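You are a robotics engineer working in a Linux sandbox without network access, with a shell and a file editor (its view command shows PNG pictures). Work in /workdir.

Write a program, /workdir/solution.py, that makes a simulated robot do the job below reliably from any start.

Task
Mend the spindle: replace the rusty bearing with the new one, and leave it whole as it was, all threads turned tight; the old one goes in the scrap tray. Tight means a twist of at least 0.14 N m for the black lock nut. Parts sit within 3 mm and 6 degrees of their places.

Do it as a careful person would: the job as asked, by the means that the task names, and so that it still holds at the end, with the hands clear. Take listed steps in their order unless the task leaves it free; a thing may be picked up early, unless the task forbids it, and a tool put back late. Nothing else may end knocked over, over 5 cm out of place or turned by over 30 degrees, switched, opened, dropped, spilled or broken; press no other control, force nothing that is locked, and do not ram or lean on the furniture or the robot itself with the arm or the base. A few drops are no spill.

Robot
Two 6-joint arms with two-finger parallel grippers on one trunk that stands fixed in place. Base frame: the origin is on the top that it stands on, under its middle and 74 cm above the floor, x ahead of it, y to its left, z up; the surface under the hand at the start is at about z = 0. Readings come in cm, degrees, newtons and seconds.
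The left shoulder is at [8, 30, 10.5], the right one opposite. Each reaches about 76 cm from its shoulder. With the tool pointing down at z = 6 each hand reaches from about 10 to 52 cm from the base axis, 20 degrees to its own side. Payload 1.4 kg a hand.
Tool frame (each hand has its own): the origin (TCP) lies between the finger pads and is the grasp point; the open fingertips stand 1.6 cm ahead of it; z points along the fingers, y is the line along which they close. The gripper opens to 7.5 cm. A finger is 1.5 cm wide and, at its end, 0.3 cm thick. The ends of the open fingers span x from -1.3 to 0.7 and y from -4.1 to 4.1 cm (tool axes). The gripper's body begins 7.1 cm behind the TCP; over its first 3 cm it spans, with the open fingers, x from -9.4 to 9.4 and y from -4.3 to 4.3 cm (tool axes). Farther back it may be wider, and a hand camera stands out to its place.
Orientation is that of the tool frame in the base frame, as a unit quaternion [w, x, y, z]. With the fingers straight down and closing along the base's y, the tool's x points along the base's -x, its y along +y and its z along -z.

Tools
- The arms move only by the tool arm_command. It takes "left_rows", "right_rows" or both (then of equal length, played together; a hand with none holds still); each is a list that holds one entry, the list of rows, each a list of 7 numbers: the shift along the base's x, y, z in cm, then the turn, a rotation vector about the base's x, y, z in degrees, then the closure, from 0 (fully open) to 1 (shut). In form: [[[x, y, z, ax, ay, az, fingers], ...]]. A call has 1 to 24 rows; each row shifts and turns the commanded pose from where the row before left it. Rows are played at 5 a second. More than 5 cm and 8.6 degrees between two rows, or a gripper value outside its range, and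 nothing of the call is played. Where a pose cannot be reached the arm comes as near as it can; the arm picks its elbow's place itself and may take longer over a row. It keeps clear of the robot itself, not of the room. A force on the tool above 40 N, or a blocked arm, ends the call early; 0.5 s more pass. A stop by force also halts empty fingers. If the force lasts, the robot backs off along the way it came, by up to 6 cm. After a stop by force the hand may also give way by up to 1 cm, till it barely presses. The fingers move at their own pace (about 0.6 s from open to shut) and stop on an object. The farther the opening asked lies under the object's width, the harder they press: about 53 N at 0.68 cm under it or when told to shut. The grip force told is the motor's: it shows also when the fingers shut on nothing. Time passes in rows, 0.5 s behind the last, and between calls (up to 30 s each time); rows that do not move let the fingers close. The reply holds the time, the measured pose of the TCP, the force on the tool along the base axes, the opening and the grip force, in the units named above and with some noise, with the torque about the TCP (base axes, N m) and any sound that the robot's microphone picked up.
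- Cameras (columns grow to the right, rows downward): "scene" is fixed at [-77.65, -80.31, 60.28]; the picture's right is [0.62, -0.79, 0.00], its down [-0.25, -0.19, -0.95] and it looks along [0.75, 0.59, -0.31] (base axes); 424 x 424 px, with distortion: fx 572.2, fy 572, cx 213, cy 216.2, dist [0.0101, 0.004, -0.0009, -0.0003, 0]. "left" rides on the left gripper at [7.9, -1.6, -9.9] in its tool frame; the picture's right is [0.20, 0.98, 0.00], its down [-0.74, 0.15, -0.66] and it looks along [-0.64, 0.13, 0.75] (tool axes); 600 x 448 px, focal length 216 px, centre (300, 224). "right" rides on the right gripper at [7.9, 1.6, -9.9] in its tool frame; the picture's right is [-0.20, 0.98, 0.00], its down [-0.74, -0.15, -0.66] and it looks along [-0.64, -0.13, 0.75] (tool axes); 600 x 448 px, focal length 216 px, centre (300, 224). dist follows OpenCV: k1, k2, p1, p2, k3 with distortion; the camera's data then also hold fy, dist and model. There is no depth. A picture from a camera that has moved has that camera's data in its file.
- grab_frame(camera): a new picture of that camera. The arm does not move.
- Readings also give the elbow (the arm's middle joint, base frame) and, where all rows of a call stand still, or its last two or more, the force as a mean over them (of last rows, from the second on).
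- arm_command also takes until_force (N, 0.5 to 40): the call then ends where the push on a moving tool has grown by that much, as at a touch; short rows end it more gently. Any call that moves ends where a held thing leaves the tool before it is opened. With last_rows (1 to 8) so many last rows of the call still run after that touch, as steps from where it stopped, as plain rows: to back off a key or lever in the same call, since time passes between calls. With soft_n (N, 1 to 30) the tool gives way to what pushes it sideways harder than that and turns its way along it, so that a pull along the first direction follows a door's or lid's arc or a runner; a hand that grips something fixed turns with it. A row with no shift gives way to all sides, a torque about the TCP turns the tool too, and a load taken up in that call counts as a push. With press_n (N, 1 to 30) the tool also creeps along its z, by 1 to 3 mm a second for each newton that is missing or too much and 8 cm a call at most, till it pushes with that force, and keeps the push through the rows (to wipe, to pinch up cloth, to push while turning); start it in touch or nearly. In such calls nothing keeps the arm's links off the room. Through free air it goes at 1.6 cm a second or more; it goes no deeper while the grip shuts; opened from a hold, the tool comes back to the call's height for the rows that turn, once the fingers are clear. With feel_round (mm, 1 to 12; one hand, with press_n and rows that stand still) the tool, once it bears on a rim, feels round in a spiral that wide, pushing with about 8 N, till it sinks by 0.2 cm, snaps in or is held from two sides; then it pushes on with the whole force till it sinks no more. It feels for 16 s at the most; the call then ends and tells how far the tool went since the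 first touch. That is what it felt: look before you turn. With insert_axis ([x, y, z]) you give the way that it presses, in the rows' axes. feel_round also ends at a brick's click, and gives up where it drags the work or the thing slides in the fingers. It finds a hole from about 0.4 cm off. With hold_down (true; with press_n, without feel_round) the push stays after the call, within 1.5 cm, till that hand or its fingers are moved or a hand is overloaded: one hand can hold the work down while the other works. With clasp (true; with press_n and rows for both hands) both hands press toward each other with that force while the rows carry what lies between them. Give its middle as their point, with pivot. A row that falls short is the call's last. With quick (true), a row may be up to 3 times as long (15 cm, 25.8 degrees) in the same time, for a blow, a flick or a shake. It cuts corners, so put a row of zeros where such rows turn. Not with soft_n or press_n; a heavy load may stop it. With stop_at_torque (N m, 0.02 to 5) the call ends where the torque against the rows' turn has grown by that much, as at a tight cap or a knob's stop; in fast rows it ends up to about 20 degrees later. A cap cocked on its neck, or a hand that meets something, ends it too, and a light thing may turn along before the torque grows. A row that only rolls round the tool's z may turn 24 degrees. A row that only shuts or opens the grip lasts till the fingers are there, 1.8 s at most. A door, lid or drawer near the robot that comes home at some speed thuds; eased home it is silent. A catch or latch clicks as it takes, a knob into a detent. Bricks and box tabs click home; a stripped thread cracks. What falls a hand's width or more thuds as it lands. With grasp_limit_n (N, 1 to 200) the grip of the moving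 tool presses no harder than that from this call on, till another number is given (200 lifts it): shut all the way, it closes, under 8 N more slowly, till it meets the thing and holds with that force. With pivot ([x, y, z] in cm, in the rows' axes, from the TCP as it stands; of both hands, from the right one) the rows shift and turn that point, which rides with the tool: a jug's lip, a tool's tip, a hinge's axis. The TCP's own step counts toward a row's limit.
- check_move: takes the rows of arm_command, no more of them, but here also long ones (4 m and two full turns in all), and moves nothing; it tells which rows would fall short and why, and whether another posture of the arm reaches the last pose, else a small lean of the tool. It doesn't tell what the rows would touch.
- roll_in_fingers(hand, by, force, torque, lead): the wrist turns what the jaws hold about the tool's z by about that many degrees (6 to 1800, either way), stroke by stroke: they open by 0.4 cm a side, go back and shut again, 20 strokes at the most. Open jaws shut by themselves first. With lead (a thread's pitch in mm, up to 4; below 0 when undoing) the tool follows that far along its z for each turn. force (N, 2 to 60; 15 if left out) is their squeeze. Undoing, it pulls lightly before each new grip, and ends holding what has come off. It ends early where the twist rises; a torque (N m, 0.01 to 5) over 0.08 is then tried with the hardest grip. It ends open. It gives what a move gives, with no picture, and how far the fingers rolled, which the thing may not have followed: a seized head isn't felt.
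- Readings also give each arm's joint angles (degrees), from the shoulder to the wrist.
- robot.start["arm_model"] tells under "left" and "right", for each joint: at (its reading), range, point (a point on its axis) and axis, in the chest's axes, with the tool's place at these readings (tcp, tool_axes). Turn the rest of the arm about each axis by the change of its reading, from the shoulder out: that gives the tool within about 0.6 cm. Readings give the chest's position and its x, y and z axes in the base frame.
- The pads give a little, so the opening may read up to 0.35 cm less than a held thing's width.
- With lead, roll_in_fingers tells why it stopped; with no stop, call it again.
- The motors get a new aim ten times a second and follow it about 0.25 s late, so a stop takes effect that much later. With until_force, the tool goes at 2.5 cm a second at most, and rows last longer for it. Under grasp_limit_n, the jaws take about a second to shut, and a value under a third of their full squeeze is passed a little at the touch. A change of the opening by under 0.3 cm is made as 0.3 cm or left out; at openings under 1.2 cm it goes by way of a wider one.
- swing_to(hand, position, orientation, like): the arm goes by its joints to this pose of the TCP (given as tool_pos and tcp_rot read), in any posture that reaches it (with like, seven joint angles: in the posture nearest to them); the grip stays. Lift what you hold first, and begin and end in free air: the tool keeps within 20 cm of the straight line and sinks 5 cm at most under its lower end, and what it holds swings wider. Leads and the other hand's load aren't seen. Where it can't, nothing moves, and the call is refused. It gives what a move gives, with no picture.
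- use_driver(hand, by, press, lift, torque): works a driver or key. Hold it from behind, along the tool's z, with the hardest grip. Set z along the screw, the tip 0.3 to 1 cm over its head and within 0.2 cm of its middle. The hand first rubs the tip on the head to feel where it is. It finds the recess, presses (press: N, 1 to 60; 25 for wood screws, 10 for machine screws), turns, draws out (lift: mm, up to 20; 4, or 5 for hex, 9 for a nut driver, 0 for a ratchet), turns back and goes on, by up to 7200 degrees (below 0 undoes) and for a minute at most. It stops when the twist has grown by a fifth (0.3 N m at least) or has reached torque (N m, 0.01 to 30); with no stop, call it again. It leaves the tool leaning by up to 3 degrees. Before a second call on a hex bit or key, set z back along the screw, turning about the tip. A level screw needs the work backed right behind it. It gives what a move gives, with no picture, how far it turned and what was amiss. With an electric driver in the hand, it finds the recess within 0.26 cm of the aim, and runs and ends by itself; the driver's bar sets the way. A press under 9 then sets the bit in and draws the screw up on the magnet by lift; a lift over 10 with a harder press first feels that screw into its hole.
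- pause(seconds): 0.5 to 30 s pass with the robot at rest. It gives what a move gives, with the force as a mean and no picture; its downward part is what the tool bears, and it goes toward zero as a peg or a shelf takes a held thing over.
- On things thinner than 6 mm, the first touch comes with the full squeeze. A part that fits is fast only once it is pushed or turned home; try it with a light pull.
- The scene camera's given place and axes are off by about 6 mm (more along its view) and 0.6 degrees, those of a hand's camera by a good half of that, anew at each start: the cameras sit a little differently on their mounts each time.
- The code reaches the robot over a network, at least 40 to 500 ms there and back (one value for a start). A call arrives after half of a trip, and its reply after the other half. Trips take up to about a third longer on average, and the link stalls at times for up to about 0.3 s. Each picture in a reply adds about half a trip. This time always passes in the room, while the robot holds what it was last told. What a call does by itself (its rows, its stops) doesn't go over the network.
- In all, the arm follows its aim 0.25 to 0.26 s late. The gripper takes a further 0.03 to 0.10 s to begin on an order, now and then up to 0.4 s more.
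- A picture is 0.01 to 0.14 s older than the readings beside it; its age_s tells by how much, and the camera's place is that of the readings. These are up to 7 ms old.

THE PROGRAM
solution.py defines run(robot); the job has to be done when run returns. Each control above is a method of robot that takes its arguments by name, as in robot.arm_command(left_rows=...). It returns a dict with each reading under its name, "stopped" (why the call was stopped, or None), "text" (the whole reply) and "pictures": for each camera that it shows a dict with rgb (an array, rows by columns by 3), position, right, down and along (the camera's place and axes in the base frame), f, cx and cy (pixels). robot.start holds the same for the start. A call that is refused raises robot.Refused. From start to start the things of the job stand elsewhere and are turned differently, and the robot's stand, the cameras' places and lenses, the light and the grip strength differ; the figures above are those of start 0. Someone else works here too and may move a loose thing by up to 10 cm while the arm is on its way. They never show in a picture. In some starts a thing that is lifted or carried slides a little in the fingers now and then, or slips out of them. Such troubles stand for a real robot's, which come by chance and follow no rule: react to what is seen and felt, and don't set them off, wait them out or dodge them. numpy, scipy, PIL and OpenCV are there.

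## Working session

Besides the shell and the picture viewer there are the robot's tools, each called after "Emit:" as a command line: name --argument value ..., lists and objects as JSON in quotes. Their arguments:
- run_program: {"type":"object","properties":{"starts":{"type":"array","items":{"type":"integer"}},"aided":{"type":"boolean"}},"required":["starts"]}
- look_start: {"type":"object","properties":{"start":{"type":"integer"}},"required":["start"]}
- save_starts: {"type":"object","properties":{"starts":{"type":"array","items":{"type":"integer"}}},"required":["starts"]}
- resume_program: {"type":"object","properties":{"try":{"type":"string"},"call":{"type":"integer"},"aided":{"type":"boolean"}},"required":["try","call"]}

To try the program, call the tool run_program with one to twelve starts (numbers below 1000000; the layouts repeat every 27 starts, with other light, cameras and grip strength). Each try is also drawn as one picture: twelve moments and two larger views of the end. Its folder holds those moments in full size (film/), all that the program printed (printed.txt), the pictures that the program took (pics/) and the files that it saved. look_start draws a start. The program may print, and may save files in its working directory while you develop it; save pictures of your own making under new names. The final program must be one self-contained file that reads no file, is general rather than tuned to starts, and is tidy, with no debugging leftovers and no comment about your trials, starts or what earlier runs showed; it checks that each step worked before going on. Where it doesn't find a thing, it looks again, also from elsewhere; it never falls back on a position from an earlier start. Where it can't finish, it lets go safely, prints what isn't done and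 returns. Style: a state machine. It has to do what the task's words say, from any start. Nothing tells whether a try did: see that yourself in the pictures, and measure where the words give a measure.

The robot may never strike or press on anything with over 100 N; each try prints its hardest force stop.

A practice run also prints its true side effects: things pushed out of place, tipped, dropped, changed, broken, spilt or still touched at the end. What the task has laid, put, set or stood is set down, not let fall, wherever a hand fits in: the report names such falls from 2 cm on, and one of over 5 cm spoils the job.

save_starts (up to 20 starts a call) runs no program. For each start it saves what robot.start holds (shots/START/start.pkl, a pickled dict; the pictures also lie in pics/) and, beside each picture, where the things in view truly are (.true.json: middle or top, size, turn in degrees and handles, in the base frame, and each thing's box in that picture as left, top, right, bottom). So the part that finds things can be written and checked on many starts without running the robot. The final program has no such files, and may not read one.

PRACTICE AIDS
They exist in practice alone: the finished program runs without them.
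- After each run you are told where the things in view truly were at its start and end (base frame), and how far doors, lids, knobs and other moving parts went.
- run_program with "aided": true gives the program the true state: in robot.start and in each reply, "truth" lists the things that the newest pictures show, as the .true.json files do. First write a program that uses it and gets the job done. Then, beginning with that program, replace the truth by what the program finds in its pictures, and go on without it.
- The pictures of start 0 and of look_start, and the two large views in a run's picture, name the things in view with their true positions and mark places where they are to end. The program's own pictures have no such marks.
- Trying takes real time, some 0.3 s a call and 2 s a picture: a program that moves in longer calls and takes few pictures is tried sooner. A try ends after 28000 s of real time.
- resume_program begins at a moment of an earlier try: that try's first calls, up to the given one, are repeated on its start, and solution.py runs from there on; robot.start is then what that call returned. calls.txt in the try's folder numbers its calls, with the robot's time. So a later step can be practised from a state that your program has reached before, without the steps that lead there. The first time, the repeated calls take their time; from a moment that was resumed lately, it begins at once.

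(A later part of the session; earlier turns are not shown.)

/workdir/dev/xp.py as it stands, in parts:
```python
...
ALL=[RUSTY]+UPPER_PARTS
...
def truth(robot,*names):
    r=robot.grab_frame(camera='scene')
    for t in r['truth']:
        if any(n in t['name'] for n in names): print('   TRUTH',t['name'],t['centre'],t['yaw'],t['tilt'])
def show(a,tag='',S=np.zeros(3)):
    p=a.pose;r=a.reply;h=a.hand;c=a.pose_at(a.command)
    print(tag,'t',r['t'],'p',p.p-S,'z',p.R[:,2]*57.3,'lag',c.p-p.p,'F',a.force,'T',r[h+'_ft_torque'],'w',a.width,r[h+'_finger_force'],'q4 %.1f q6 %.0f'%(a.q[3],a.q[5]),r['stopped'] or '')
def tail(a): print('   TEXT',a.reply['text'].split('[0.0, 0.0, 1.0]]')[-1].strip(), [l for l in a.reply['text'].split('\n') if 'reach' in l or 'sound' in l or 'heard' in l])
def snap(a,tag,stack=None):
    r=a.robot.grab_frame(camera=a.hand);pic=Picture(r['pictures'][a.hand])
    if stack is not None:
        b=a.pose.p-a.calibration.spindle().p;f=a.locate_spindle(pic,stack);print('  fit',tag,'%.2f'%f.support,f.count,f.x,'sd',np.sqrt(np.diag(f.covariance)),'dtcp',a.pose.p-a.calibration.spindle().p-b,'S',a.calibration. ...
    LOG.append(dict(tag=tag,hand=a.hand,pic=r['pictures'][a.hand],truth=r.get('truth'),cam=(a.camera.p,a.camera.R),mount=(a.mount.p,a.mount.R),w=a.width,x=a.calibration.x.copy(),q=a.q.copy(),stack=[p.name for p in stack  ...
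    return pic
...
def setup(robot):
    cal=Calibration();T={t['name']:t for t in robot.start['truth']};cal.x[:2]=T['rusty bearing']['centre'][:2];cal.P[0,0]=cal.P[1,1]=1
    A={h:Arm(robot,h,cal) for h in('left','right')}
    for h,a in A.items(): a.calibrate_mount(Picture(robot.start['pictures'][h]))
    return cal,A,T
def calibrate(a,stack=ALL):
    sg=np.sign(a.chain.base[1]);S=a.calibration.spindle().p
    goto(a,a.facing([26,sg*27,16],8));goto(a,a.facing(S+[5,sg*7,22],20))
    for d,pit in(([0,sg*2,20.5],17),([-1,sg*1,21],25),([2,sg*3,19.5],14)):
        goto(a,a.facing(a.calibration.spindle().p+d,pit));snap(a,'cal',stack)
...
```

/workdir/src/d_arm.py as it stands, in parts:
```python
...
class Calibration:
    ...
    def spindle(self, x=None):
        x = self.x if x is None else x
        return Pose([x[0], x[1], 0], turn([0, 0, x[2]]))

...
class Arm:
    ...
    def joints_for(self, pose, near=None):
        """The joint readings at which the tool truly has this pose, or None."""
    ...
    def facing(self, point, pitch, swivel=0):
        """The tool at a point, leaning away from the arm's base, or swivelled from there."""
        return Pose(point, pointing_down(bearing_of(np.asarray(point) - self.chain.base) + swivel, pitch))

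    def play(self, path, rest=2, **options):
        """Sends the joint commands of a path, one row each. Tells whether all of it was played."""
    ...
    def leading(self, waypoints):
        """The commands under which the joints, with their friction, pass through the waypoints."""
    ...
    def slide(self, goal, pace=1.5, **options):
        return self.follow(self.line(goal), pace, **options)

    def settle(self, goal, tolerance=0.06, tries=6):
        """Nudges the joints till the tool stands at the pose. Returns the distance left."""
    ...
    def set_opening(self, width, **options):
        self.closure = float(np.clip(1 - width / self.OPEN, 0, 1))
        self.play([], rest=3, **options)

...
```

```bash
cd /workdir; ls; ls src dev runs; cat mk.sh; wc -l src/*.py; cat src/a_geometry.py src/b_shapes.py
```

```text
__pycache__
dev
log.pkl
mk.sh
pics
runs
shots
solution.py
src
start0
tab.py
dev:
base.py
cal1.pkl
cal8.pkl
dry.py
e1.py
e2.py
e3.py
e4.py
f1.py
f2.py
f3.py
fit0.py
g.pkl
g1.py
init.pkl
j1.py
j2.py
k1.py
load.py
m1.py
m2.py
mont.py
mounts.pkl
o1.py
r1.py
v1.py
v2.py
vis.py
xp.py

runs:
002_start1
004_start0
005_start0
006_start0
007_start1
007_start11
007_start15
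007_start4
007_start5
007_start8
008_start0

src:
a_geometry.py
b_shapes.py
c_vision.py
d_arm.py
#!/bin/bash
cat src/*.py "$@" > solution.py; python3 -m py_compile solution.py
  113 src/a_geometry.py
  133 src/b_shapes.py
  118 src/c_vision.py
  204 src/d_arm.py
  568 total
"""Mend the spindle: strip it, scrap the rusty bearing, fit the new one and build it up again.

Lengths are in cm and angles in degrees. The arms' readings are not exact, so each hand camera is
located against the spindle, which calibrates that arm; parts are found by fitting their edges.
"""
from collections import namedtuple

import cv2
import numpy as np
from scipy.spatial import ConvexHull
from scipy.spatial.transform import Rotation

UP = np.array([0., 0., 1.])


# ---------------------------------------------------------------------------------- geometry

def turn(vector):
    """Rotation matrix of a rotation vector in degrees."""
    return cv2.Rodrigues(np.radians(np.asarray(vector, float)))[0]


def turn_vector(matrix):
    return np.degrees(Rotation.from_matrix(matrix).as_rotvec())


def unit(v):
    return v / (np.linalg.norm(v, axis=-1, keepdims=True) + 1e-12)


def bearing_of(v):
    return np.degrees(np.arctan2(v[1], v[0]))


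def pointing_down(yaw, pitch):
    """Tool axes with the fingers down, leaning by pitch toward the direction yaw."""
    return turn([0, 0, yaw]) @ turn([0, -pitch, 0]) @ np.diag([-1., 1., -1.])


class Pose:
    """A frame: its origin p and its axes, the columns of R."""

    def __init__(self, p=(0, 0, 0), R=None):
        self.p = np.array(p, float)
        self.R = np.eye(3) if R is None else R

    def __matmul__(self, other):
        return Pose(self.apply(other.p), self.R @ other.R)

    def apply(self, points):
        return np.asarray(points, float) @ self.R.T + self.p

    def inverse(self):
        return Pose(-self.R.T @ self.p, self.R.T)

    def shifted(self, shift):
        return Pose(self.p + shift, self.R)

    def plus(self, step):
        """Shifted by step[:3] and turned about its own origin by step[3:], in the outer axes."""
        return Pose(self.p + step[:3], turn(step[3:]) @ self.R)

    def minus(self, other):
        return np.r_[self.p - other.p, turn_vector(self.R @ other.R.T)]


def jacobian(function, x, step=1e-3):
    base = function(x)
    return np.array([(function(x + step * e) - base) / step for e in np.eye(len(x))]).T


class Chain:
    """Forward and inverse kinematics of one arm."""

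    def __init__(self, start, hand):
        model = start["arm_model"][hand]
        chest = Pose(start["chest position"], np.array(start["chest axes"], float).T)
        used = np.linalg.norm(model["axis"], axis=1) > 0.5
        self.home = np.array(model["at"], float)[used]
        self.limits = np.array(model["range"], float)[used]
        self.points = chest.apply(np.array(model["point"])[used])
        self.axes = unit(np.array(model["axis"])[used]) @ chest.R.T
        axes = Rotation.from_matrix(np.array(model["tool_axes"]).T).as_matrix()
        self.tool = chest @ Pose(model["tcp"], axes)
        self.base = self.points[0] * [1, 1, 0]

    def links(self, q):
        """The tool's pose, and a point on and the axis of each joint."""
        R, t, points, axes = np.eye(3), np.zeros(3), [], []
        for axis, point, angle in zip(self.axes, self.points, q - self.home):
            points.append(R @ point + t)
            axes.append(R @ axis)
            step = turn(axis * angle)
            t, R = t + R @ (point - step @ point), R @ step
        return Pose(t, R) @ self.tool, np.array(points), np.array(axes)

    def forward(self, q):
        return self.links(q)[0]

    def inverse(self, goal, q):
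        """Joint angles for a pose, searched from q, or None."""
        for _ in range(50):
            pose, points, axes = self.links(q)
            error = goal.minus(pose) * [1, 1, 1, .3, .3, .3]
            if np.linalg.norm(error) < 1e-3:
                return q
            J = np.vstack([np.radians(np.cross(axes, pose.p - points).T), .3 * axes.T])
            step = J.T @ np.linalg.solve(J @ J.T + 1e-4 * np.eye(6), error)
            q = q + step * min(1, 20 / np.abs(step).max())
        return None

    def margin(self, q):
        return np.minimum(q - self.limits[:, 0], self.limits[:, 1] - q).min()


# ------------------------------------------------------------------------------------ shapes

Part = namedtuple("Part", "name radius height seat bore")
RUSTY = Part("rusty bearing", 2.35, 1.4, 7.2, 1.03)
NEW = Part("new bearing", 2.35, 1.4, 7.2, 1.03)
SLEEVE = Part("spacer sleeve", 1.5, 1.4, 8.6, 1.03)
RED = Part("red bearing", 2.1, 1.2, 10.0, 1.03)
FLINGER = Part("flinger ring", 2.5, 0.9, 11.2, 1.03)
PULLEY = Part("toothed pulley", 2.3, 1.6, 12.1, 1.03)
COLLAR = Part("thrust collar", 1.6, 0.8, 13.7, 1.03)
NUT = Part("lock nut", 1.88, 1.2, 14.55, 0.84)
UPPER_PARTS = [SLEEVE, RED, FLINGER, PULLEY, COLLAR, NUT]
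SHAFT_STEP, SHAFT_TOP = 14.4, 15.8
PLATE = np.array([5.2, 6.24, 1.07])

# Corners of one finger in the tool frame, y counted outward from its pad.
FINGER = dict(far_tip=(-.64, -.04, 1.41), tip=(.52, 0, 1.56), outer_tip=(.54, .26, 1.61), knee=(.54, .74, -1.13),
              shoulder=(.54, 2.32, -4.91), far_root=(-4.95, .2, -3.23))


def slab(p, d, low, high):
    """Where the lines p + t d lie between low and high."""
    d = np.where(np.abs(d) < 1e-9, 1e-9, d)
    a, b = (low - p) / d, (high - p) / d
    return np.minimum(a, b), np.maximum(a, b)


def circle_edge(x, y, z, radius, count):
    a = np.linspace(0, 2 * np.pi, count, endpoint=False)
    return (np.c_[x + radius * np.cos(a), y + radius * np.sin(a), 0 * a + z],
            np.c_[-np.sin(a), np.cos(a), 0 * a])


def line_edge(a, b, count, inset=0.1):
    a, b = np.array(a, float), np.array(b, float)
    return a + np.linspace(inset, 1 - inset, count)[:, None] * (b - a), np.tile(unit(b - a), (count, 1))


def joined(edges):
    return np.vstack([e[0] for e in edges]), np.vstack([e[1] for e in edges])


class Solid:
    """Upright cylinders (x, y, radius, foot, top), perhaps on a plate, with circles on top faces."""

    def __init__(self, cylinders, plate=None, circles=()):
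        self.cylinders, self.plate, self.circles = cylinders, plate, circles

    def edges(self, eye):
        """Points on the edges that can be seen from eye, and the edges' directions."""
        edges = [circle_edge(0, 0, z, radius, int(12 + 16 * radius)) for radius, z in self.circles]
        for x, y, radius, foot, top in self.cylinders:
            edges += [circle_edge(x, y, z, radius, int(6 + 20 * radius)) for z in (foot, top)]
            toward = np.arctan2(eye[1] - y, eye[0] - x)
            aside = np.arccos(min(1, radius / np.hypot(eye[0] - x, eye[1] - y)))
            for a in (toward - aside, toward + aside):
                u, v = x + radius * np.cos(a), y + radius * np.sin(a)
                edges.append(line_edge([u, v, foot], [u, v, top], int(1 + 2.5 * (top - foot)), 0.2))
        if self.plate is not None:
            corners = self.plate * np.array([[1, 1, 1], [-1, 1, 1], [-1, -1, 1], [1, -1, 1]])
            for a, b in zip(corners, np.roll(corners, 1, 0)):
                edges += [line_edge(a, b, 30, .04), line_edge(a * [1, 1, 0], b * [1, 1, 0], 30, .04),
                          line_edge(a, a * [1, 1, 0], 3, .25)]
        points, directions = joined(edges)
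        seen = ~self.blocks(points, eye)
        return points[seen], directions[seen]

    def blocks(self, points, eye, skin=0.03):
        """Which of the sight lines from eye to the points pass through the solid."""
        d, blocked = eye - points, np.zeros(len(points), bool)
        for x, y, radius, foot, top in self.cylinders:
            low, high = slab(points[:, 2], d[:, 2], foot + skin, top - skin)
            q = points[:, :2] - [x, y]
            a, b = (d[:, :2] ** 2).sum(1) + 1e-9, (q * d[:, :2]).sum(1)
            square = b * b - a * ((q ** 2).sum(1) - (radius - skin) ** 2)
            root = np.sqrt(np.maximum(square, 0))
            blocked |= (square > 0) & (np.maximum(low, (-b - root) / a).clip(0)
                                       < np.minimum(high, (root - b) / a).clip(None, 1))
        if self.plate is not None:
            low, high = slab(points, d, self.plate * [-1, -1, 0] + skin, self.plate - skin)
            blocked |= low.max(1).clip(0) < high.min(1).clip(None, 1)
        return blocked


def spindle_solid(stack):
    cylinders = [(0, 0, 3.4, PLATE[2], 4.23), (0, 0, 2.5, 4.87, 5.76), (0, 0, 1.3, 5.76, 7.2)]
    cylinders += [(x, y, .45, PLATE[2], 1.47) for x in (-4.26, 4.26) for y in (-5.26, 5.26)]
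    cylinders += [(0, 0, part.radius, part.seat, part.seat + part.height) for part in stack]
    level = stack[-1].seat + stack[-1].height if stack else 7.2
    if level < SHAFT_STEP:
        cylinders.append((0, 0, 1.0, level, SHAFT_STEP))
    if NUT in stack:
        return Solid(cylinders, PLATE, [(NUT.bore, level + .01)])
    return Solid(cylinders + [(0, 0, 0.8, max(level, SHAFT_STEP), SHAFT_TOP)], PLATE)


def part_solid(part):
    """A part about its own middle."""
    half = part.height / 2
    return Solid([(0, 0, part.radius, -half, half)], circles=[(part.bore, half)])


class Fingers:
    """The two fingers at some opening, and the gripper's body, in the tool frame."""

    OUTLINE = [("far_tip", "far_root", 14), ("far_tip", "tip", 3), ("tip", "outer_tip", 2),
               ("outer_tip", "knee", 7), ("knee", "shoulder", 14)]
    HULLS = [ConvexHull([(x, y, z) for x, y, z in points] + [(x, 0, z) for x, y, z in points]).equations
             for points in ([(-.6, .3, 1.55), (.8, .4, 1.65), (.8, .85, -1.2), (-3.1, .85, -1.2)],
                            [(.8, .85, -1.2), (-3.1, .85, -1.2), (.9, 2.6, -5.), (2.6, 4., -7.), (-8., 4., -7.)])]
    BODY_Z = -6.3

    def __init__(self, width):
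        self.half = width / 2

    def edges(self, eye):
        place = lambda name, side: np.add(FINGER[name], [0, self.half, 0]) * [1, side, 1]
        return joined([line_edge(place(a, side), place(b, side), count, max(.12, .8 / count))
                       for side in (1, -1) for a, b, count in self.OUTLINE])

    def blocks(self, points, eye):
        at_body = eye + (points - eye) * ((self.BODY_Z - eye[2]) / np.maximum(points[:, 2:] - eye[2], 1e-3))
        blocked = at_body[:, 0] < 3.2
        for side in (1, -1):
            p, e = (v * [1, side, 1] - [0, self.half, 0] for v in (points, eye))
            for planes in self.HULLS:
                start, slope = p @ planes[:, :3].T + planes[:, 3], (e - p) @ planes[:, :3].T
                t = -start / np.where(np.abs(slope) < 1e-9, 1e-9, slope)
                enter = np.where(slope < 0, t, 0).max(1).clip(0)
                blocked |= enter < np.where(slope >= 0, t, 1).min(1).clip(None, 1)
        return blocked
```

```bash
cd /workdir; cat src/c_vision.py src/d_arm.py
```

```text
# ------------------------------------------------------------------------------------ vision

class Picture:
    """A camera's picture with what the fits need of it. Points are given in the camera's frame."""

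    def __init__(self, data):
        self.f, self.centre = data["f"], np.array([data["cx"], data["cy"]], float)
        rgb = np.ascontiguousarray(data["rgb"])
        if data.get("dist") is not None:
            lens = np.array([[self.f, 0, data["cx"]], [0, data.get("fy", self.f), data["cy"]], [0, 0, 1.]])
            ideal = np.array([[self.f, 0, data["cx"]], [0, self.f, data["cy"]], [0, 0, 1.]])
            rgb = cv2.undistort(rgb, lens, np.array(data["dist"], float), None, ideal)
        self.rgb = rgb.astype(np.float32)
        self.size = np.array(rgb.shape[1::-1])
        axes = np.array([data["right"], data["down"], data["along"]], float).T
        self.told_pose = Pose(data["position"], Rotation.from_matrix(axes).as_matrix())
        smooth = cv2.GaussianBlur(self.rgb, (0, 0), 0.6)
        green = smooth[..., 1] - (smooth[..., 0] + smooth[..., 2]) / 2
        self.channels = np.dstack([0.58 * smooth, 1.5 * green]).astype(np.float32)
        self.bench = self.bench_likeness()

    def bench_likeness(self):
        """From 1 where the bench's green shows, lit or shaded, to 0 elsewhere."""
        smooth = cv2.GaussianBlur(self.rgb, (0, 0), 1.0) + 8
        chroma = np.log(smooth[..., 1:2] / smooth[..., [0, 2]])
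        sample = chroma[::4, ::4].reshape(-1, 2)
        sample = sample[(sample[:, 0] > .18) & (sample[:, 1] > 0) & (sample[:, 1] < sample[:, 0] + .05)]
        if len(sample) < 100:
            return np.zeros(chroma.shape[:2], np.float32)
        green = np.median(sample, 0)
        distance = np.linalg.norm(chroma - green, axis=2) / np.linalg.norm(green)
        return np.clip((.75 - distance) / .5, 0, 1).astype(np.float32)

    def project(self, points):
        return self.f * points[..., :2] / np.maximum(points[..., 2:], 1e-3) + self.centre

    def rays(self, pixels):
        flat = (np.asarray(pixels, float) - self.centre) / self.f
        return np.concatenate([flat, np.ones_like(flat[..., :1])], -1)

    def inside(self, pixels, border=3):
        return ((pixels > border) & (pixels < self.size - 1 - border)).all(-1)

    @staticmethod
    def sample(image, pixels):
        pixels = pixels.astype(np.float32)
        return cv2.remap(image, pixels[..., 0], pixels[..., 1], cv2.INTER_CUBIC, borderMode=cv2.BORDER_REPLICATE)

    def nearest_edges(self, pixels, normals, reach):
        """How far along each normal the likeliest colour edge lies, and how clear it is."""
        steps = np.arange(-max(2, 2.5 * reach) - .5, max(2, 2.5 * reach) + .51, .25)
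        lines = pixels[:, None] + steps[None, :, None] * normals[:, None]
        along = (normals[:, ::-1] * [1, -1])[:, None]
        profile = sum(self.sample(self.channels, lines + k * along) for k in (-.8, 0, .8)) / 3
        slope, steps = np.linalg.norm(profile[:, 4:] - profile[:, :-4], axis=2), steps[2:-2]
        left, middle, right = slope[:, :-2], slope[:, 1:-1], slope[:, 2:]
        peaks = np.where((middle >= left) & (middle > right), middle, 0)
        best = np.arange(len(pixels)), (np.sqrt(peaks) * np.exp(-.5 * (steps[1:-1] / reach) ** 2)).argmax(1)
        bend = np.minimum(left[best] - 2 * middle[best] + right[best], -1e-6)
        offset = steps[1:-1][best[1]] + .25 * np.clip(.5 * (left[best] - right[best]) / bend, -1, 1)
        return offset, np.where(peaks[best] > 3, np.minimum(peaks[best], 20) / 20, 0)

    def nearest_outline(self, pixels, normals, reach):
        """The same for the place where the bench begins, going outward along each normal."""
        steps = np.arange(-2 * reach - 3, 2 * reach + 3.1, .5)
        total = np.cumsum(self.sample(self.bench, pixels[:, None] + steps[None, :, None] * normals[:, None]), 1)
        rise, steps = (total[:, 12:] - 2 * total[:, 6:-6] + total[:, :-12]) / 6, steps[6:-6] + .25
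        best = (rise * np.exp(-.25 * (steps / reach) ** 2)).argmax(1)
        return steps[best], np.clip(rise[np.arange(len(best)), best], 0, 1) ** 2


Fit = namedtuple("Fit", "x covariance support count")


def fit_edges(picture, solid, place, x, covariance, outline=(), edges=(), hidden=None, begin=None):
    """Adjusts x, of which the given value and covariance are the prior, till the solid matches the picture.

    place(x) is the solid's pose in the camera's frame; hidden(points) tells which points of that frame
    are covered. The outline against the bench is matched first, then all edges, each within the
    listed reaches in pixels. The fit's support is the share of edge points that were found.
    """
    prior, firmness = np.array(x, float), np.linalg.inv(covariance)
    x = prior if begin is None else np.array(begin, float)
    support, count = 0., 0
    for is_outline, reach in [(True, r) for r in outline] + [(False, r) for r in edges]:
        pose = place(x)
        eye = pose.inverse().p
        points, directions = solid.edges(eye)
        across = unit(np.cross(directions, points - eye))
        usable = picture.inside(picture.project(pose.apply(points)))
        if hidden:
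            usable &= ~hidden(pose.apply(points))
        if is_outline:
            plus, minus = (solid.blocks(eye + 4 * (points + side * across - eye), eye, 0) for side in (.15, -.15))
            across[plus] *= -1
            usable &= plus != minus
        points, directions, across = points[usable], directions[usable], across[usable]
        count = len(points)
        if count < 12:
            return Fit(prior, covariance, 0., count)
        pixels = picture.project(pose.apply(points))
        normals = unit(picture.project(pose.apply(points + .01 * directions)) - pixels)[:, ::-1] * [-1, 1]
        outward = ((picture.project(pose.apply(points + .01 * across)) - pixels) * normals).sum(1)
        normals *= np.where(outward < 0, -1, 1)[:, None]
        offset, clarity = (picture.nearest_outline if is_outline else picture.nearest_edges)(pixels, normals, reach)
        targets = pixels + offset[:, None] * normals
        misses = lambda v: ((picture.project(place(v).apply(points)) - targets) * normals).sum(1)
        J, start, scale = jacobian(misses, x), misses(x), 0.4 * reach
        step = np.zeros(len(x))
        for _ in range(6):
            weight = clarity / (1 + ((start + J @ step) / scale) ** 2) / (2.5 * scale) ** 2
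            total = J.T @ (J * weight[:, None]) + firmness
            step = -np.linalg.solve(total, J.T @ (weight * start) + firmness @ (x - prior))
        x = x + step
        support = np.mean((np.abs(start + J @ step) < (1.5 if is_outline else .6)) & (clarity > .1))
    return Fit(x, np.linalg.inv(total), support, count)


# -------------------------------------------------------------------------------------- arms

class Trouble(Exception):
    """A step did not go as planned."""


class Calibration:
    """Kalman filter over the spindle's place (x, y, yaw) and each arm's joint errors.

    Each arm has six lasting errors and six passing ones (play and sag) that fade as the joints move.
    """

    LASTING = np.array([1.6, 1.0, 1.2, 2.2, 1.7, 2.2])
    PASSING = np.array([.2, .15, .2, .25, .25, .25])

    def __init__(self):
        self.x = np.zeros(27)
        self.P = np.diag(np.r_[5., 5., 10., np.tile(np.r_[self.LASTING, self.PASSING], 2)] ** 2)

    @staticmethod
    def first(hand):
        return 3 if hand == "left" else 15

    def joint_errors(self, hand, x=None):
        first = self.first(hand)
        return (self.x if x is None else x)[first:first + 12].reshape(2, 6).sum(0)

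    def spindle(self, x=None):
        x = self.x if x is None else x
        return Pose([x[0], x[1], 0], turn([0, 0, x[2]]))

    def joints_moved(self, hand, change):
        index = self.first(hand) + 6 + np.arange(6)
        kept = np.exp(-np.abs(change) / np.array([1., 8., 8., 8., 1., 1.]) - .02)
        self.x[index] *= kept
        self.P[index] *= kept[:, None]
        self.P[:, index] *= kept
        self.P[index, index] += (1 - kept ** 2) * self.PASSING ** 2

    def absorb(self, J, prior, fit):
        """Takes over a fit of the quantities J x that began from zero with the covariance prior."""
        gain = self.P @ J.T @ np.linalg.inv(prior)
        self.x += gain @ fit.x
        self.P -= gain @ (prior - fit.covariance) @ gain.T
        self.P = (self.P + self.P.T) / 2


class Arm:
    """One arm with its gripper and camera. Poses are true ones, as far as the calibration knows."""

    OPEN = 7.5
    TRAIL = np.array([.25, .52, .55, .63, .48, .43])     # how far the joints trail their commands

    def __init__(self, robot, hand, calibration):
        self.robot, self.hand, self.calibration = robot, hand, calibration
        self.chain = Chain(robot.start, hand)
        self.q = self.chain.home.copy()
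        self.take_readings(robot.start)
        self.command = self.q.copy()
        self.closure = 1 - self.width / self.OPEN
        self.mount = self.chain.tool.inverse() @ Picture(robot.start["pictures"][hand]).told_pose

    def take_readings(self, reply):
        self.reply = reply
        w, x, y, z = reply[self.hand + "_tcp_rot"]
        read = Pose(reply[self.hand + "_tool_pos"], Rotation.from_quat([x, y, z, w]).as_matrix())
        joints = np.delete(np.array(reply[self.hand + "_joint angles"], float), 2)
        q = self.chain.inverse(read, joints)
        q = joints if q is None else q
        self.calibration.joints_moved(self.hand, q - self.q)
        self.q = q
        self.width = reply[self.hand + "_gripper_width"]
        self.force = np.array(reply[self.hand + "_wrist_force"], float)

    def pose_at(self, q, x=None):
        return self.chain.forward(q + self.calibration.joint_errors(self.hand, x))

    @property
    def pose(self):
        return self.pose_at(self.q)

    @property
    def camera(self):
        return self.pose @ self.mount

    def joints_for(self, pose, near=None):
        """The joint readings at which the tool truly has this pose, or None."""
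        errors = self.calibration.joint_errors(self.hand)
        if near is None:
            near = self.chain.home * [1, 0, 0, 0, 0, 0] + [0, 0, 100, 70, 90, 0]
            near[0] += bearing_of(turn([0, 0, -bearing_of(self.chain.tool.p - self.chain.base)])
                                  @ (pose.p - self.chain.base)) * self.chain.axes[0][2]
        q = self.chain.inverse(pose, near + errors)
        return None if q is None else q - errors

    def facing(self, point, pitch, swivel=0):
        """The tool at a point, leaning away from the arm's base, or swivelled from there."""
        return Pose(point, pointing_down(bearing_of(np.asarray(point) - self.chain.base) + swivel, pitch))

    def play(self, path, rest=2, **options):
        """Sends the joint commands of a path, one row each. Tells whether all of it was played."""
        poses = [self.chain.forward(q) for q in [self.command] + list(path)]
        rows = [[*map(float, b.minus(a)), float(self.closure)] for a, b in zip(poses, poses[1:])]
        rows += [[0.] * 6 + [float(self.closure)]] * rest
        for first in range(0, len(rows), 24):
            self.take_readings(self.robot.arm_command(**{self.hand + "_rows": [rows[first:first + 24]]}, **options))
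            if self.reply["stopped"] or "out of reach" in self.reply["text"]:
                self.command = self.q.copy()
                return False
        if len(path):
            self.command = path[-1]
        return True

    def joint_path(self, waypoints, pace=2.5):
        """Rows through joint waypoints, each at most pace cm and a few degrees long."""
        path, last = [], self.command
        for goal in waypoints:
            marks = [self.chain.forward(q) for q in np.linspace(last, goal, 7)]
            steps = np.array([b.minus(a) for a, b in zip(marks, marks[1:])])
            rows = 6 * max(np.linalg.norm(steps[:, :3], axis=1).max() / pace,
                           np.linalg.norm(steps[:, 3:], axis=1).max() / min(7.5, 3 * pace))
            path += list(np.linspace(last, goal, int(rows) + 2)[1:])
            last = goal
        return path

    def line(self, goal):
        """Joint waypoints along the straight line from the tool to a pose."""
        start, waypoints, q = self.pose, [], self.q
        step = goal.minus(start)
        for share in np.linspace(0, 1, int(np.linalg.norm(step[:3]) / 1.5) + 2)[1:]:
            q = self.joints_for(start.plus(share * step), q)
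            if q is None or self.chain.margin(q) < -3:
                raise Trouble("a pose is out of the %s arm's reach" % self.hand)
            waypoints.append(q)
        return waypoints

    def leading(self, waypoints):
        """The commands under which the joints, with their friction, pass through the waypoints."""
        commands, last, lead = [], self.q, np.clip(self.command - self.q, -self.TRAIL, self.TRAIL)
        for q in waypoints:
            lead = np.where(np.abs(q - last) > .1, np.sign(q - last) * self.TRAIL, lead)
            commands.append(self.within_limits(q + lead))
            last = q
        return commands

    def within_limits(self, q):
        return np.clip(q, self.chain.limits[:, 0] + .1, self.chain.limits[:, 1] - .1)

    def follow(self, waypoints, pace=2.5, **options):
        return self.play(self.joint_path(self.leading(waypoints), pace), **options)

    def slide(self, goal, pace=1.5, **options):
        return self.follow(self.line(goal), pace, **options)

    def settle(self, goal, tolerance=0.06, tries=6):
        """Nudges the joints till the tool stands at the pose. Returns the distance left."""
        target = self.joints_for(goal, self.q)
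        for _ in range(tries):
            miss = goal.minus(self.pose)
            if np.linalg.norm(miss[:3]) < tolerance and np.linalg.norm(miss[3:]) < 8 * tolerance:
                break
            error, lead = target - self.q, self.command - self.q
            way = np.sign(error)
            lead = way * np.maximum(way * lead, 0.6 * self.TRAIL)
            self.play([self.within_limits(np.where(np.abs(error) > .06, target + lead, self.command))], rest=1)
        return np.linalg.norm(goal.p - self.pose.p)

    def set_opening(self, width, **options):
        self.closure = float(np.clip(1 - width / self.OPEN, 0, 1))
        self.play([], rest=3, **options)

    def look(self):
        return Picture(self.robot.grab_frame(camera=self.hand)["pictures"][self.hand])

    def covered(self, points):
        """Which points of the camera's frame the gripper hides."""
        return Fingers(self.width).blocks(self.mount.apply(points), self.mount.p)

    def calibrate_mount(self, picture):
        """Finds how the camera truly sits on the gripper from the fingers' outline."""
        fits = [fit_edges(picture, Fingers(self.width), lambda x: self.mount.plus(x).inverse(), np.zeros(6),
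                          np.eye(6) * .35 ** 2, edges=(6, 4, 3, 2, 1.5, 1, 1), begin=[x, y, z, 0, 0, 0])
                for x, z in ((0, 0), (.5, -.5), (-.5, .5)) for y in (0, -.5, .5)]
        fit = max(fits, key=lambda f: f.support)
        if fit.support > 0.7:
            self.mount = self.mount.plus(fit.x)
        return fit

    def locate_spindle(self, picture, stack, hidden=None):
        """Fits the spindle in a picture and, if it matches, updates the calibration."""
        calibration = self.calibration
        seen_from = lambda x: calibration.spindle(x).inverse() @ self.pose_at(self.q, x) @ self.mount
        expected = seen_from(calibration.x)
        J = jacobian(lambda x: seen_from(x).minus(expected), calibration.x)
        prior = J @ calibration.P @ J.T + np.diag([.02] * 3 + [.05] * 3) ** 2
        blur = np.sqrt(np.linalg.eigvalsh(prior[3:, 3:]).max())
        outline = (16, 12, 12, 8, 6, 4, 3, 2) if blur > 1 else (5, 3, 2)
        fit = fit_edges(picture, spindle_solid(stack), lambda x: expected.plus(x).inverse(), np.zeros(6), prior,
                        outline, (1.5, 1.2, 1, 1), hidden or self.covered)
        if fit.support > 0.5:
            calibration.absorb(J, prior, fit)
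        return fit
```

```bash
cd /workdir; cat dev/xp.py dev/e4.py dev/load.py dev/mont.py
```

```text
import pickle
np.set_printoptions(precision=2,suppress=True,linewidth=220)
ALL=[RUSTY]+UPPER_PARTS
LOG=[]
def truth(robot,*names):
    r=robot.grab_frame(camera='scene')
    for t in r['truth']:
        if any(n in t['name'] for n in names): print('   TRUTH',t['name'],t['centre'],t['yaw'],t['tilt'])
def show(a,tag='',S=np.zeros(3)):
    p=a.pose;r=a.reply;h=a.hand;c=a.pose_at(a.command)
    print(tag,'t',r['t'],'p',p.p-S,'z',p.R[:,2]*57.3,'lag',c.p-p.p,'F',a.force,'T',r[h+'_ft_torque'],'w',a.width,r[h+'_finger_force'],'q4 %.1f q6 %.0f'%(a.q[3],a.q[5]),r['stopped'] or '')
def tail(a): print('   TEXT',a.reply['text'].split('[0.0, 0.0, 1.0]]')[-1].strip(), [l for l in a.reply['text'].split('\n') if 'reach' in l or 'sound' in l or 'heard' in l])
def snap(a,tag,stack=None):
    r=a.robot.grab_frame(camera=a.hand);pic=Picture(r['pictures'][a.hand])
    if stack is not None:
        b=a.pose.p-a.calibration.spindle().p;f=a.locate_spindle(pic,stack);print('  fit',tag,'%.2f'%f.support,f.count,f.x,'sd',np.sqrt(np.diag(f.covariance)),'dtcp',a.pose.p-a.calibration.spindle().p-b,'S',a.calibration.x[:3])
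    LOG.append(dict(tag=tag,hand=a.hand,pic=r['pictures'][a.hand],truth=r.get('truth'),cam=(a.camera.p,a.camera.R),mount=(a.mount.p,a.mount.R),w=a.width,x=a.calibration.x.copy(),q=a.q.copy(),stack=[p.name for p in stack or []]))
    return pic
def goto(a,pose,pace=3): 
    q=a.joints_for(pose);assert q is not None and a.chain.margin(q)>-.5,(pose.p,q)
    return a.follow([q],pace)
def setup(robot):
    cal=Calibration();T={t['name']:t for t in robot.start['truth']};cal.x[:2]=T['rusty bearing']['centre'][:2];cal.P[0,0]=cal.P[1,1]=1
    A={h:Arm(robot,h,cal) for h in('left','right')}
    for h,a in A.items(): a.calibrate_mount(Picture(robot.start['pictures'][h]))
    return cal,A,T
def calibrate(a,stack=ALL):
    sg=np.sign(a.chain.base[1]);S=a.calibration.spindle().p
    goto(a,a.facing([26,sg*27,16],8));goto(a,a.facing(S+[5,sg*7,22],20))
    for d,pit in(([0,sg*2,20.5],17),([-1,sg*1,21],25),([2,sg*3,19.5],14)):
        goto(a,a.facing(a.calibration.spindle().p+d,pit));snap(a,'cal',stack)
def run(robot):
    try: experiment(robot)
    finally: pickle.dump(LOG,open('log.pkl','wb'))
def experiment(robot):
    cal,A,T=setup(robot);a=A['right'];calibrate(a);S=cal.spindle().p
    g=a.facing(S+[0,0,18.5],6);a.slide(g);print(a.settle(g));snap(a,'above',ALL);S=cal.spindle().p
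    g=a.facing(S+[0,0,15.9],0);a.slide(g);show(a,'at',S);print(a.settle(g));snap(a,'at',ALL);S=cal.spindle().p
    g=a.facing(S+[0,0,15.7],0);print(a.settle(g));show(a,'at',S);truth(robot,'nut')
    for by in (-180,-360,-360,-360,-360,-360):
        a.take_readings(robot.roll_in_fingers(hand='right',by=by,lead=-2,force=25));a.command=a.q.copy();show(a,'roll',S);tail(a);truth(robot,'nut','collar')
        if a.width<4.2: break
    snap(a,'end')
import pickle,glob,sys
exec(''.join(open(f).read() for f in sorted(glob.glob('/workdir/src/*.py'))))
np.set_printoptions(precision=2,suppress=True,linewidth=220)
class Rb:
    def __init__(s,n): s.start=pickle.load(open(f'/workdir/shots/{n}/start.pkl','rb'))
def tile(ims,cols):
    h=max(i.shape[0] for i in ims);w=max(i.shape[1] for i in ims)
    M=np.zeros((h*((len(ims)+cols-1)//cols),w*cols,3),np.uint8)
    for k,i in enumerate(ims): M[h*(k//cols):h*(k//cols)+i.shape[0],w*(k%cols):w*(k%cols)+i.shape[1]]=i
    return M
def crop(rgb,x0,y0,w,h,sc,pts=(),label='',gamma=1):
    x0=int(np.clip(x0,0,rgb.shape[1]-w));y0=int(np.clip(y0,0,rgb.shape[0]-h))
    im=cv2.resize((255*(np.asarray(rgb)[y0:y0+h,x0:x0+w,::-1]/255.)**gamma).astype(np.uint8),None,fx=sc,fy=sc,interpolation=cv2.INTER_CUBIC)
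    for u in pts: cv2.circle(im,tuple(int(v) for v in np.round((u-[x0,y0]+.5)*sc-.5)),1,(0,255,255),-1)
    cv2.putText(im,label,(3,12),0,.4,(0,0,255),1)
    return im
import sys,cv2,numpy as np
# mont.py out cols scale crop(x0,y0,x1,y1|-) rot files...
out,cols,sc,crop,rot=sys.argv[1],int(sys.argv[2]),float(sys.argv[3]),sys.argv[4],int(sys.argv[5]); fs=sys.argv[6:]
ims=[]
for f in fs:
    im=cv2.imread(f)
    if crop!='-':
        x0,y0,x1,y1=map(int,crop.split(',')); im=im[y0:y1,x0:x1]
    im=cv2.resize(im,None,fx=sc,fy=sc,interpolation=cv2.INTER_CUBIC if sc>1 else cv2.INTER_AREA)
    if rot: im=im[::-1,::-1].copy()
    cv2.putText(im,f.split('/')[-1][:-4],(3,12),0,.4,(0,255,255),1)
    ims.append(im)
h=max(i.shape[0] for i in ims);w=max(i.shape[1] for i in ims)
M=np.zeros((h*((len(ims)+cols-1)//cols),w*cols,3),np.uint8)
for k,i in enumerate(ims): M[h*(k//cols):h*(k//cols)+i.shape[0],w*(k%cols):w*(k%cols)+i.shape[1]]=i
cv2.imwrite(out,M)
```

View /workdir/start0/pics/000_scene.png

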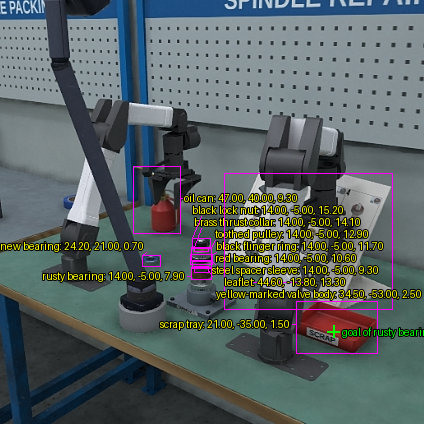

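```bash
cd /workdir; ls runs/008_start0 runs/008_start0/*/ | head -60; cat runs/008_start0/printed.txt; cat runs/008_start0/calls.txt | cut -c1-200
```

```text
runs/008_start0:
calls.txt
film
film.png
log.pkl
pics
printed.txt
solution.py

runs/008_start0/film/:
00_0s.png
01_6s.png
02_20s.png
03_25s.png
04_29s.png
05_101s.png
06_154s.png
07_154s.png
08_211s.png
09_211s.png
10_265s.png
11_266s.png

runs/008_start0/pics/:
000_left.json
000_left.png
000_right.json
000_right.png
000_scene.json
000_scene.png
005_right.json
005_right.png
007_right.json
007_right.png
009_right.json
009_right.png
016_right.json
016_right.png
022_right.json
022_right.png
028_scene.json
028_scene.png
031_scene.json
031_scene.png
034_scene.json
034_scene.png
037_scene.json
037_scene.png
040_scene.json
040_scene.png
041_right.json
041_right.png
  fit cal 0.70 667 [-0.1   0.09  0.03 -0.65 -3.73  0.34] sd [0.04 0.05 0.03 0.11 0.07 0.17] dtcp [0.36 0.04 0.28] S [14.48 -5.22  0.96]
  fit cal 0.69 621 [ 0.04 -0.05 -0.01 -0.11 -0.04  0.01] sd [0.04 0.04 0.03 0.09 0.07 0.15] dtcp [ 0.04 -0.05 -0.03] S [14.48 -5.24  0.7 ]
  fit cal 0.69 674 [-0.04  0.08 -0.02  0.14 -0.16  0.3 ] sd [0.03 0.04 0.03 0.09 0.06 0.12] dtcp [-0.08  0.11  0.02] S [14.52 -5.29  0.22]
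0.046445715491071626
  fit above 0.70 669 [ 0.05  0.08 -0.   -0.12 -0.14 -0.15] sd [0.03 0.04 0.03 0.08 0.07 0.13] dtcp [ 0.09  0.04 -0.01] S [14.43 -5.4   0.23]
at t 19.5 p [-0.03  0.09 15.89] z [  0.22   0.23 -57.3 ] lag [-0.11  0.06 -0.44] F [-0.4  0.8  1.6] T [-0.03, 0.01, -0.04] w 7.5 0.2 q4 83.5 q6 1 
0.05554445275940775
  fit at 0.70 661 [-0.01  0.06 -0.08  0.22 -0.03 -0.02] sd [0.03 0.03 0.02 0.07 0.06 0.12] dtcp [ 0.    0.1  -0.05] S [14.48 -5.3   0.22]
0.053479062078183856
at t 28.3 p [-0.01 -0.05 15.71] z [ -0.16  -0.12 -57.3 ] lag [0.2  0.09 0.1 ] F [-0.9 -2.3 -2.4] T [0.04, 0.05, -0.03] w 7.5 0.2 q4 83.7 q6 1 
   TRUTH black lock nut [14.0, -5.0, 15.2] -90.0 0
roll t 100.8 p [-0.53 -0.18 11.9 ] z [ -0.52  -0.27 -57.3 ] lag [0. 0. 0.] F [ 0.3 -0.8 -0.1] T [-0.03, 0.0, -0.01] w 7.46 0.2 q4 75.2 q6 -117 
   TEXT fingers rolled: -103.0
strokes: 5 []
   TRUTH brass thrust collar [14.0, -5.0, 14.1] -89.0 0
   TRUTH black lock nut [14.0, -5.0, 15.2] 5.0 0
roll t 153.6 p [-1.06 -0.36 11.07] z [ -0.13  -0.53 -57.3 ] lag [0. 0. 0.] F [1.5 1.8 0.7] T [-0.09, 0.08, -0.01] w 4.64 25.9 q4 73.5 q6 -118 the arm has no room for the strokes
   TEXT fingers rolled: -3.0
strokes: 3
stopped: the arm has no room for the strokes []
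   TRUTH brass thrust collar [14.0, -5.0, 14.1] -88.0 0
   TRUTH black lock nut [14.0, -5.0, 15.2] 5.0 0
roll t 210.9 p [-1.54 -0.55  9.91] z [  0.04  -1.4  -57.28] lag [0. 0. 0.] F [1.  1.9 1.3] T [-0.1, 0.13, 0.01] w 4.27 25.4 q4 71.7 q6 -117 the arm has no room for the strokes
   TEXT fingers rolled: -3.0
strokes: 3
stopped: the arm has no room for the strokes []
   TRUTH brass thrust collar [14.0, -5.0, 14.1] -95.0 0
   TRUTH black lock nut [14.0, -5.0, 15.2] 5.0 0
roll t 265.1 p [-3.15 -1.33  9.54] z [ -3.02  -1.24 -57.21] lag [0. 0. 0.] F [ 0.2 -0.2  1.5] T [-0.01, 0.15, 0.02] w 0.0 11.0 q4 71.8 q6 -117 the grip shut on nothing
   TEXT fingers rolled: -1.0
strokes: 1
stopped: the grip shut on nothing []
   TRUTH brass thrust collar [14.0, -5.0, 14.1] -97.0 0
   TRUTH black lock nut [14.0, -5.0, 15.2] 28.0 0
1 1.9 s arm_command
2 4.5 s arm_command
3 6.2 s arm_command
4 6.5 s grab_frame
5 8.3 s arm_command
6 8.6 s grab_frame
7 10.4 s arm_command
8 10.6 s grab_frame
9 12.6 s arm_command
10 13.8 s arm_command
11 14.9 s arm_command
12 16.1 s arm_command
13 17.3 s arm_command
14 17.5 s grab_frame
15 19.5 s arm_command
16 20.7 s arm_command
17 21.9 s arm_command
18 23.0 s arm_command
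19 23.3 s grab_frame
20 24.7 s arm_command
21 25.9 s arm_command
22 27.1 s arm_command
23 28.3 s arm_command
24 28.6 s grab_frame
25 100.8 s roll_in_fingers
26 101.1 s grab_frame
27 153.6 s roll_in_fingers
28 153.8 s grab_frame
29 210.9 s roll_in_fingers
30 211.2 s grab_frame
31 265.1 s roll_in_fingers
32 265.4 s grab_frame
33 265.8 s grab_frame
```

```bash
cd /workdir; cat > dev/e5.py <<'EOF'
def sweep(a,S,z0,f0,f1,dz=0,**opt):
    way=[];q=a.q
    n=int(abs(f1-f0)/7.5)+1
    for s in np.linspace(0,1,n+1)[1:]:
        q=a.joints_for(a.facing(S+[0,0,z0+s*dz],0,f0+s*(f1-f0)),q);way.append(q)
    return a.play(a.leading(way),**opt)
def experiment(robot):
    cal,A,T=setup(robot);a=A['right'];calibrate(a);S=cal.spindle().p
    g=a.facing(S+[0,0,18.5],6);a.slide(g);S=cal.spindle().p
    g=a.facing(S+[0,0,15.9],0);a.slide(g);show(a,'at',S);snap(a,'at',ALL);S=cal.spindle().p
    z=15.8
    sweep(a,S,z,0,85);show(a,'sw',S);snap(a,'sw',ALL);S=cal.spindle().p
    sweep(a,S,z,85,-85);show(a,'sw',S);snap(a,'sw',ALL);S=cal.spindle().p
    for k in range(9):
        print(a.settle(a.facing(S+[0,0,z],0,-85)));show(a,'ready',S)
        a.set_opening(0,grasp_limit_n=25);show(a,'grip',S)
        sweep(a,S,z,-85,85,.1);show(a,'turned',S);tail(a);truth(robot,'nut','collar')
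        snap(a,'t%d'%k)
        a.set_opening(5.5);truth(robot,'nut')
        sweep(a,S,z,85,-85);show(a,'back',S)
    snap(a,'end')
EOF
./mk.sh dev/xp.py dev/e5.py
```

```text
(no output)
```

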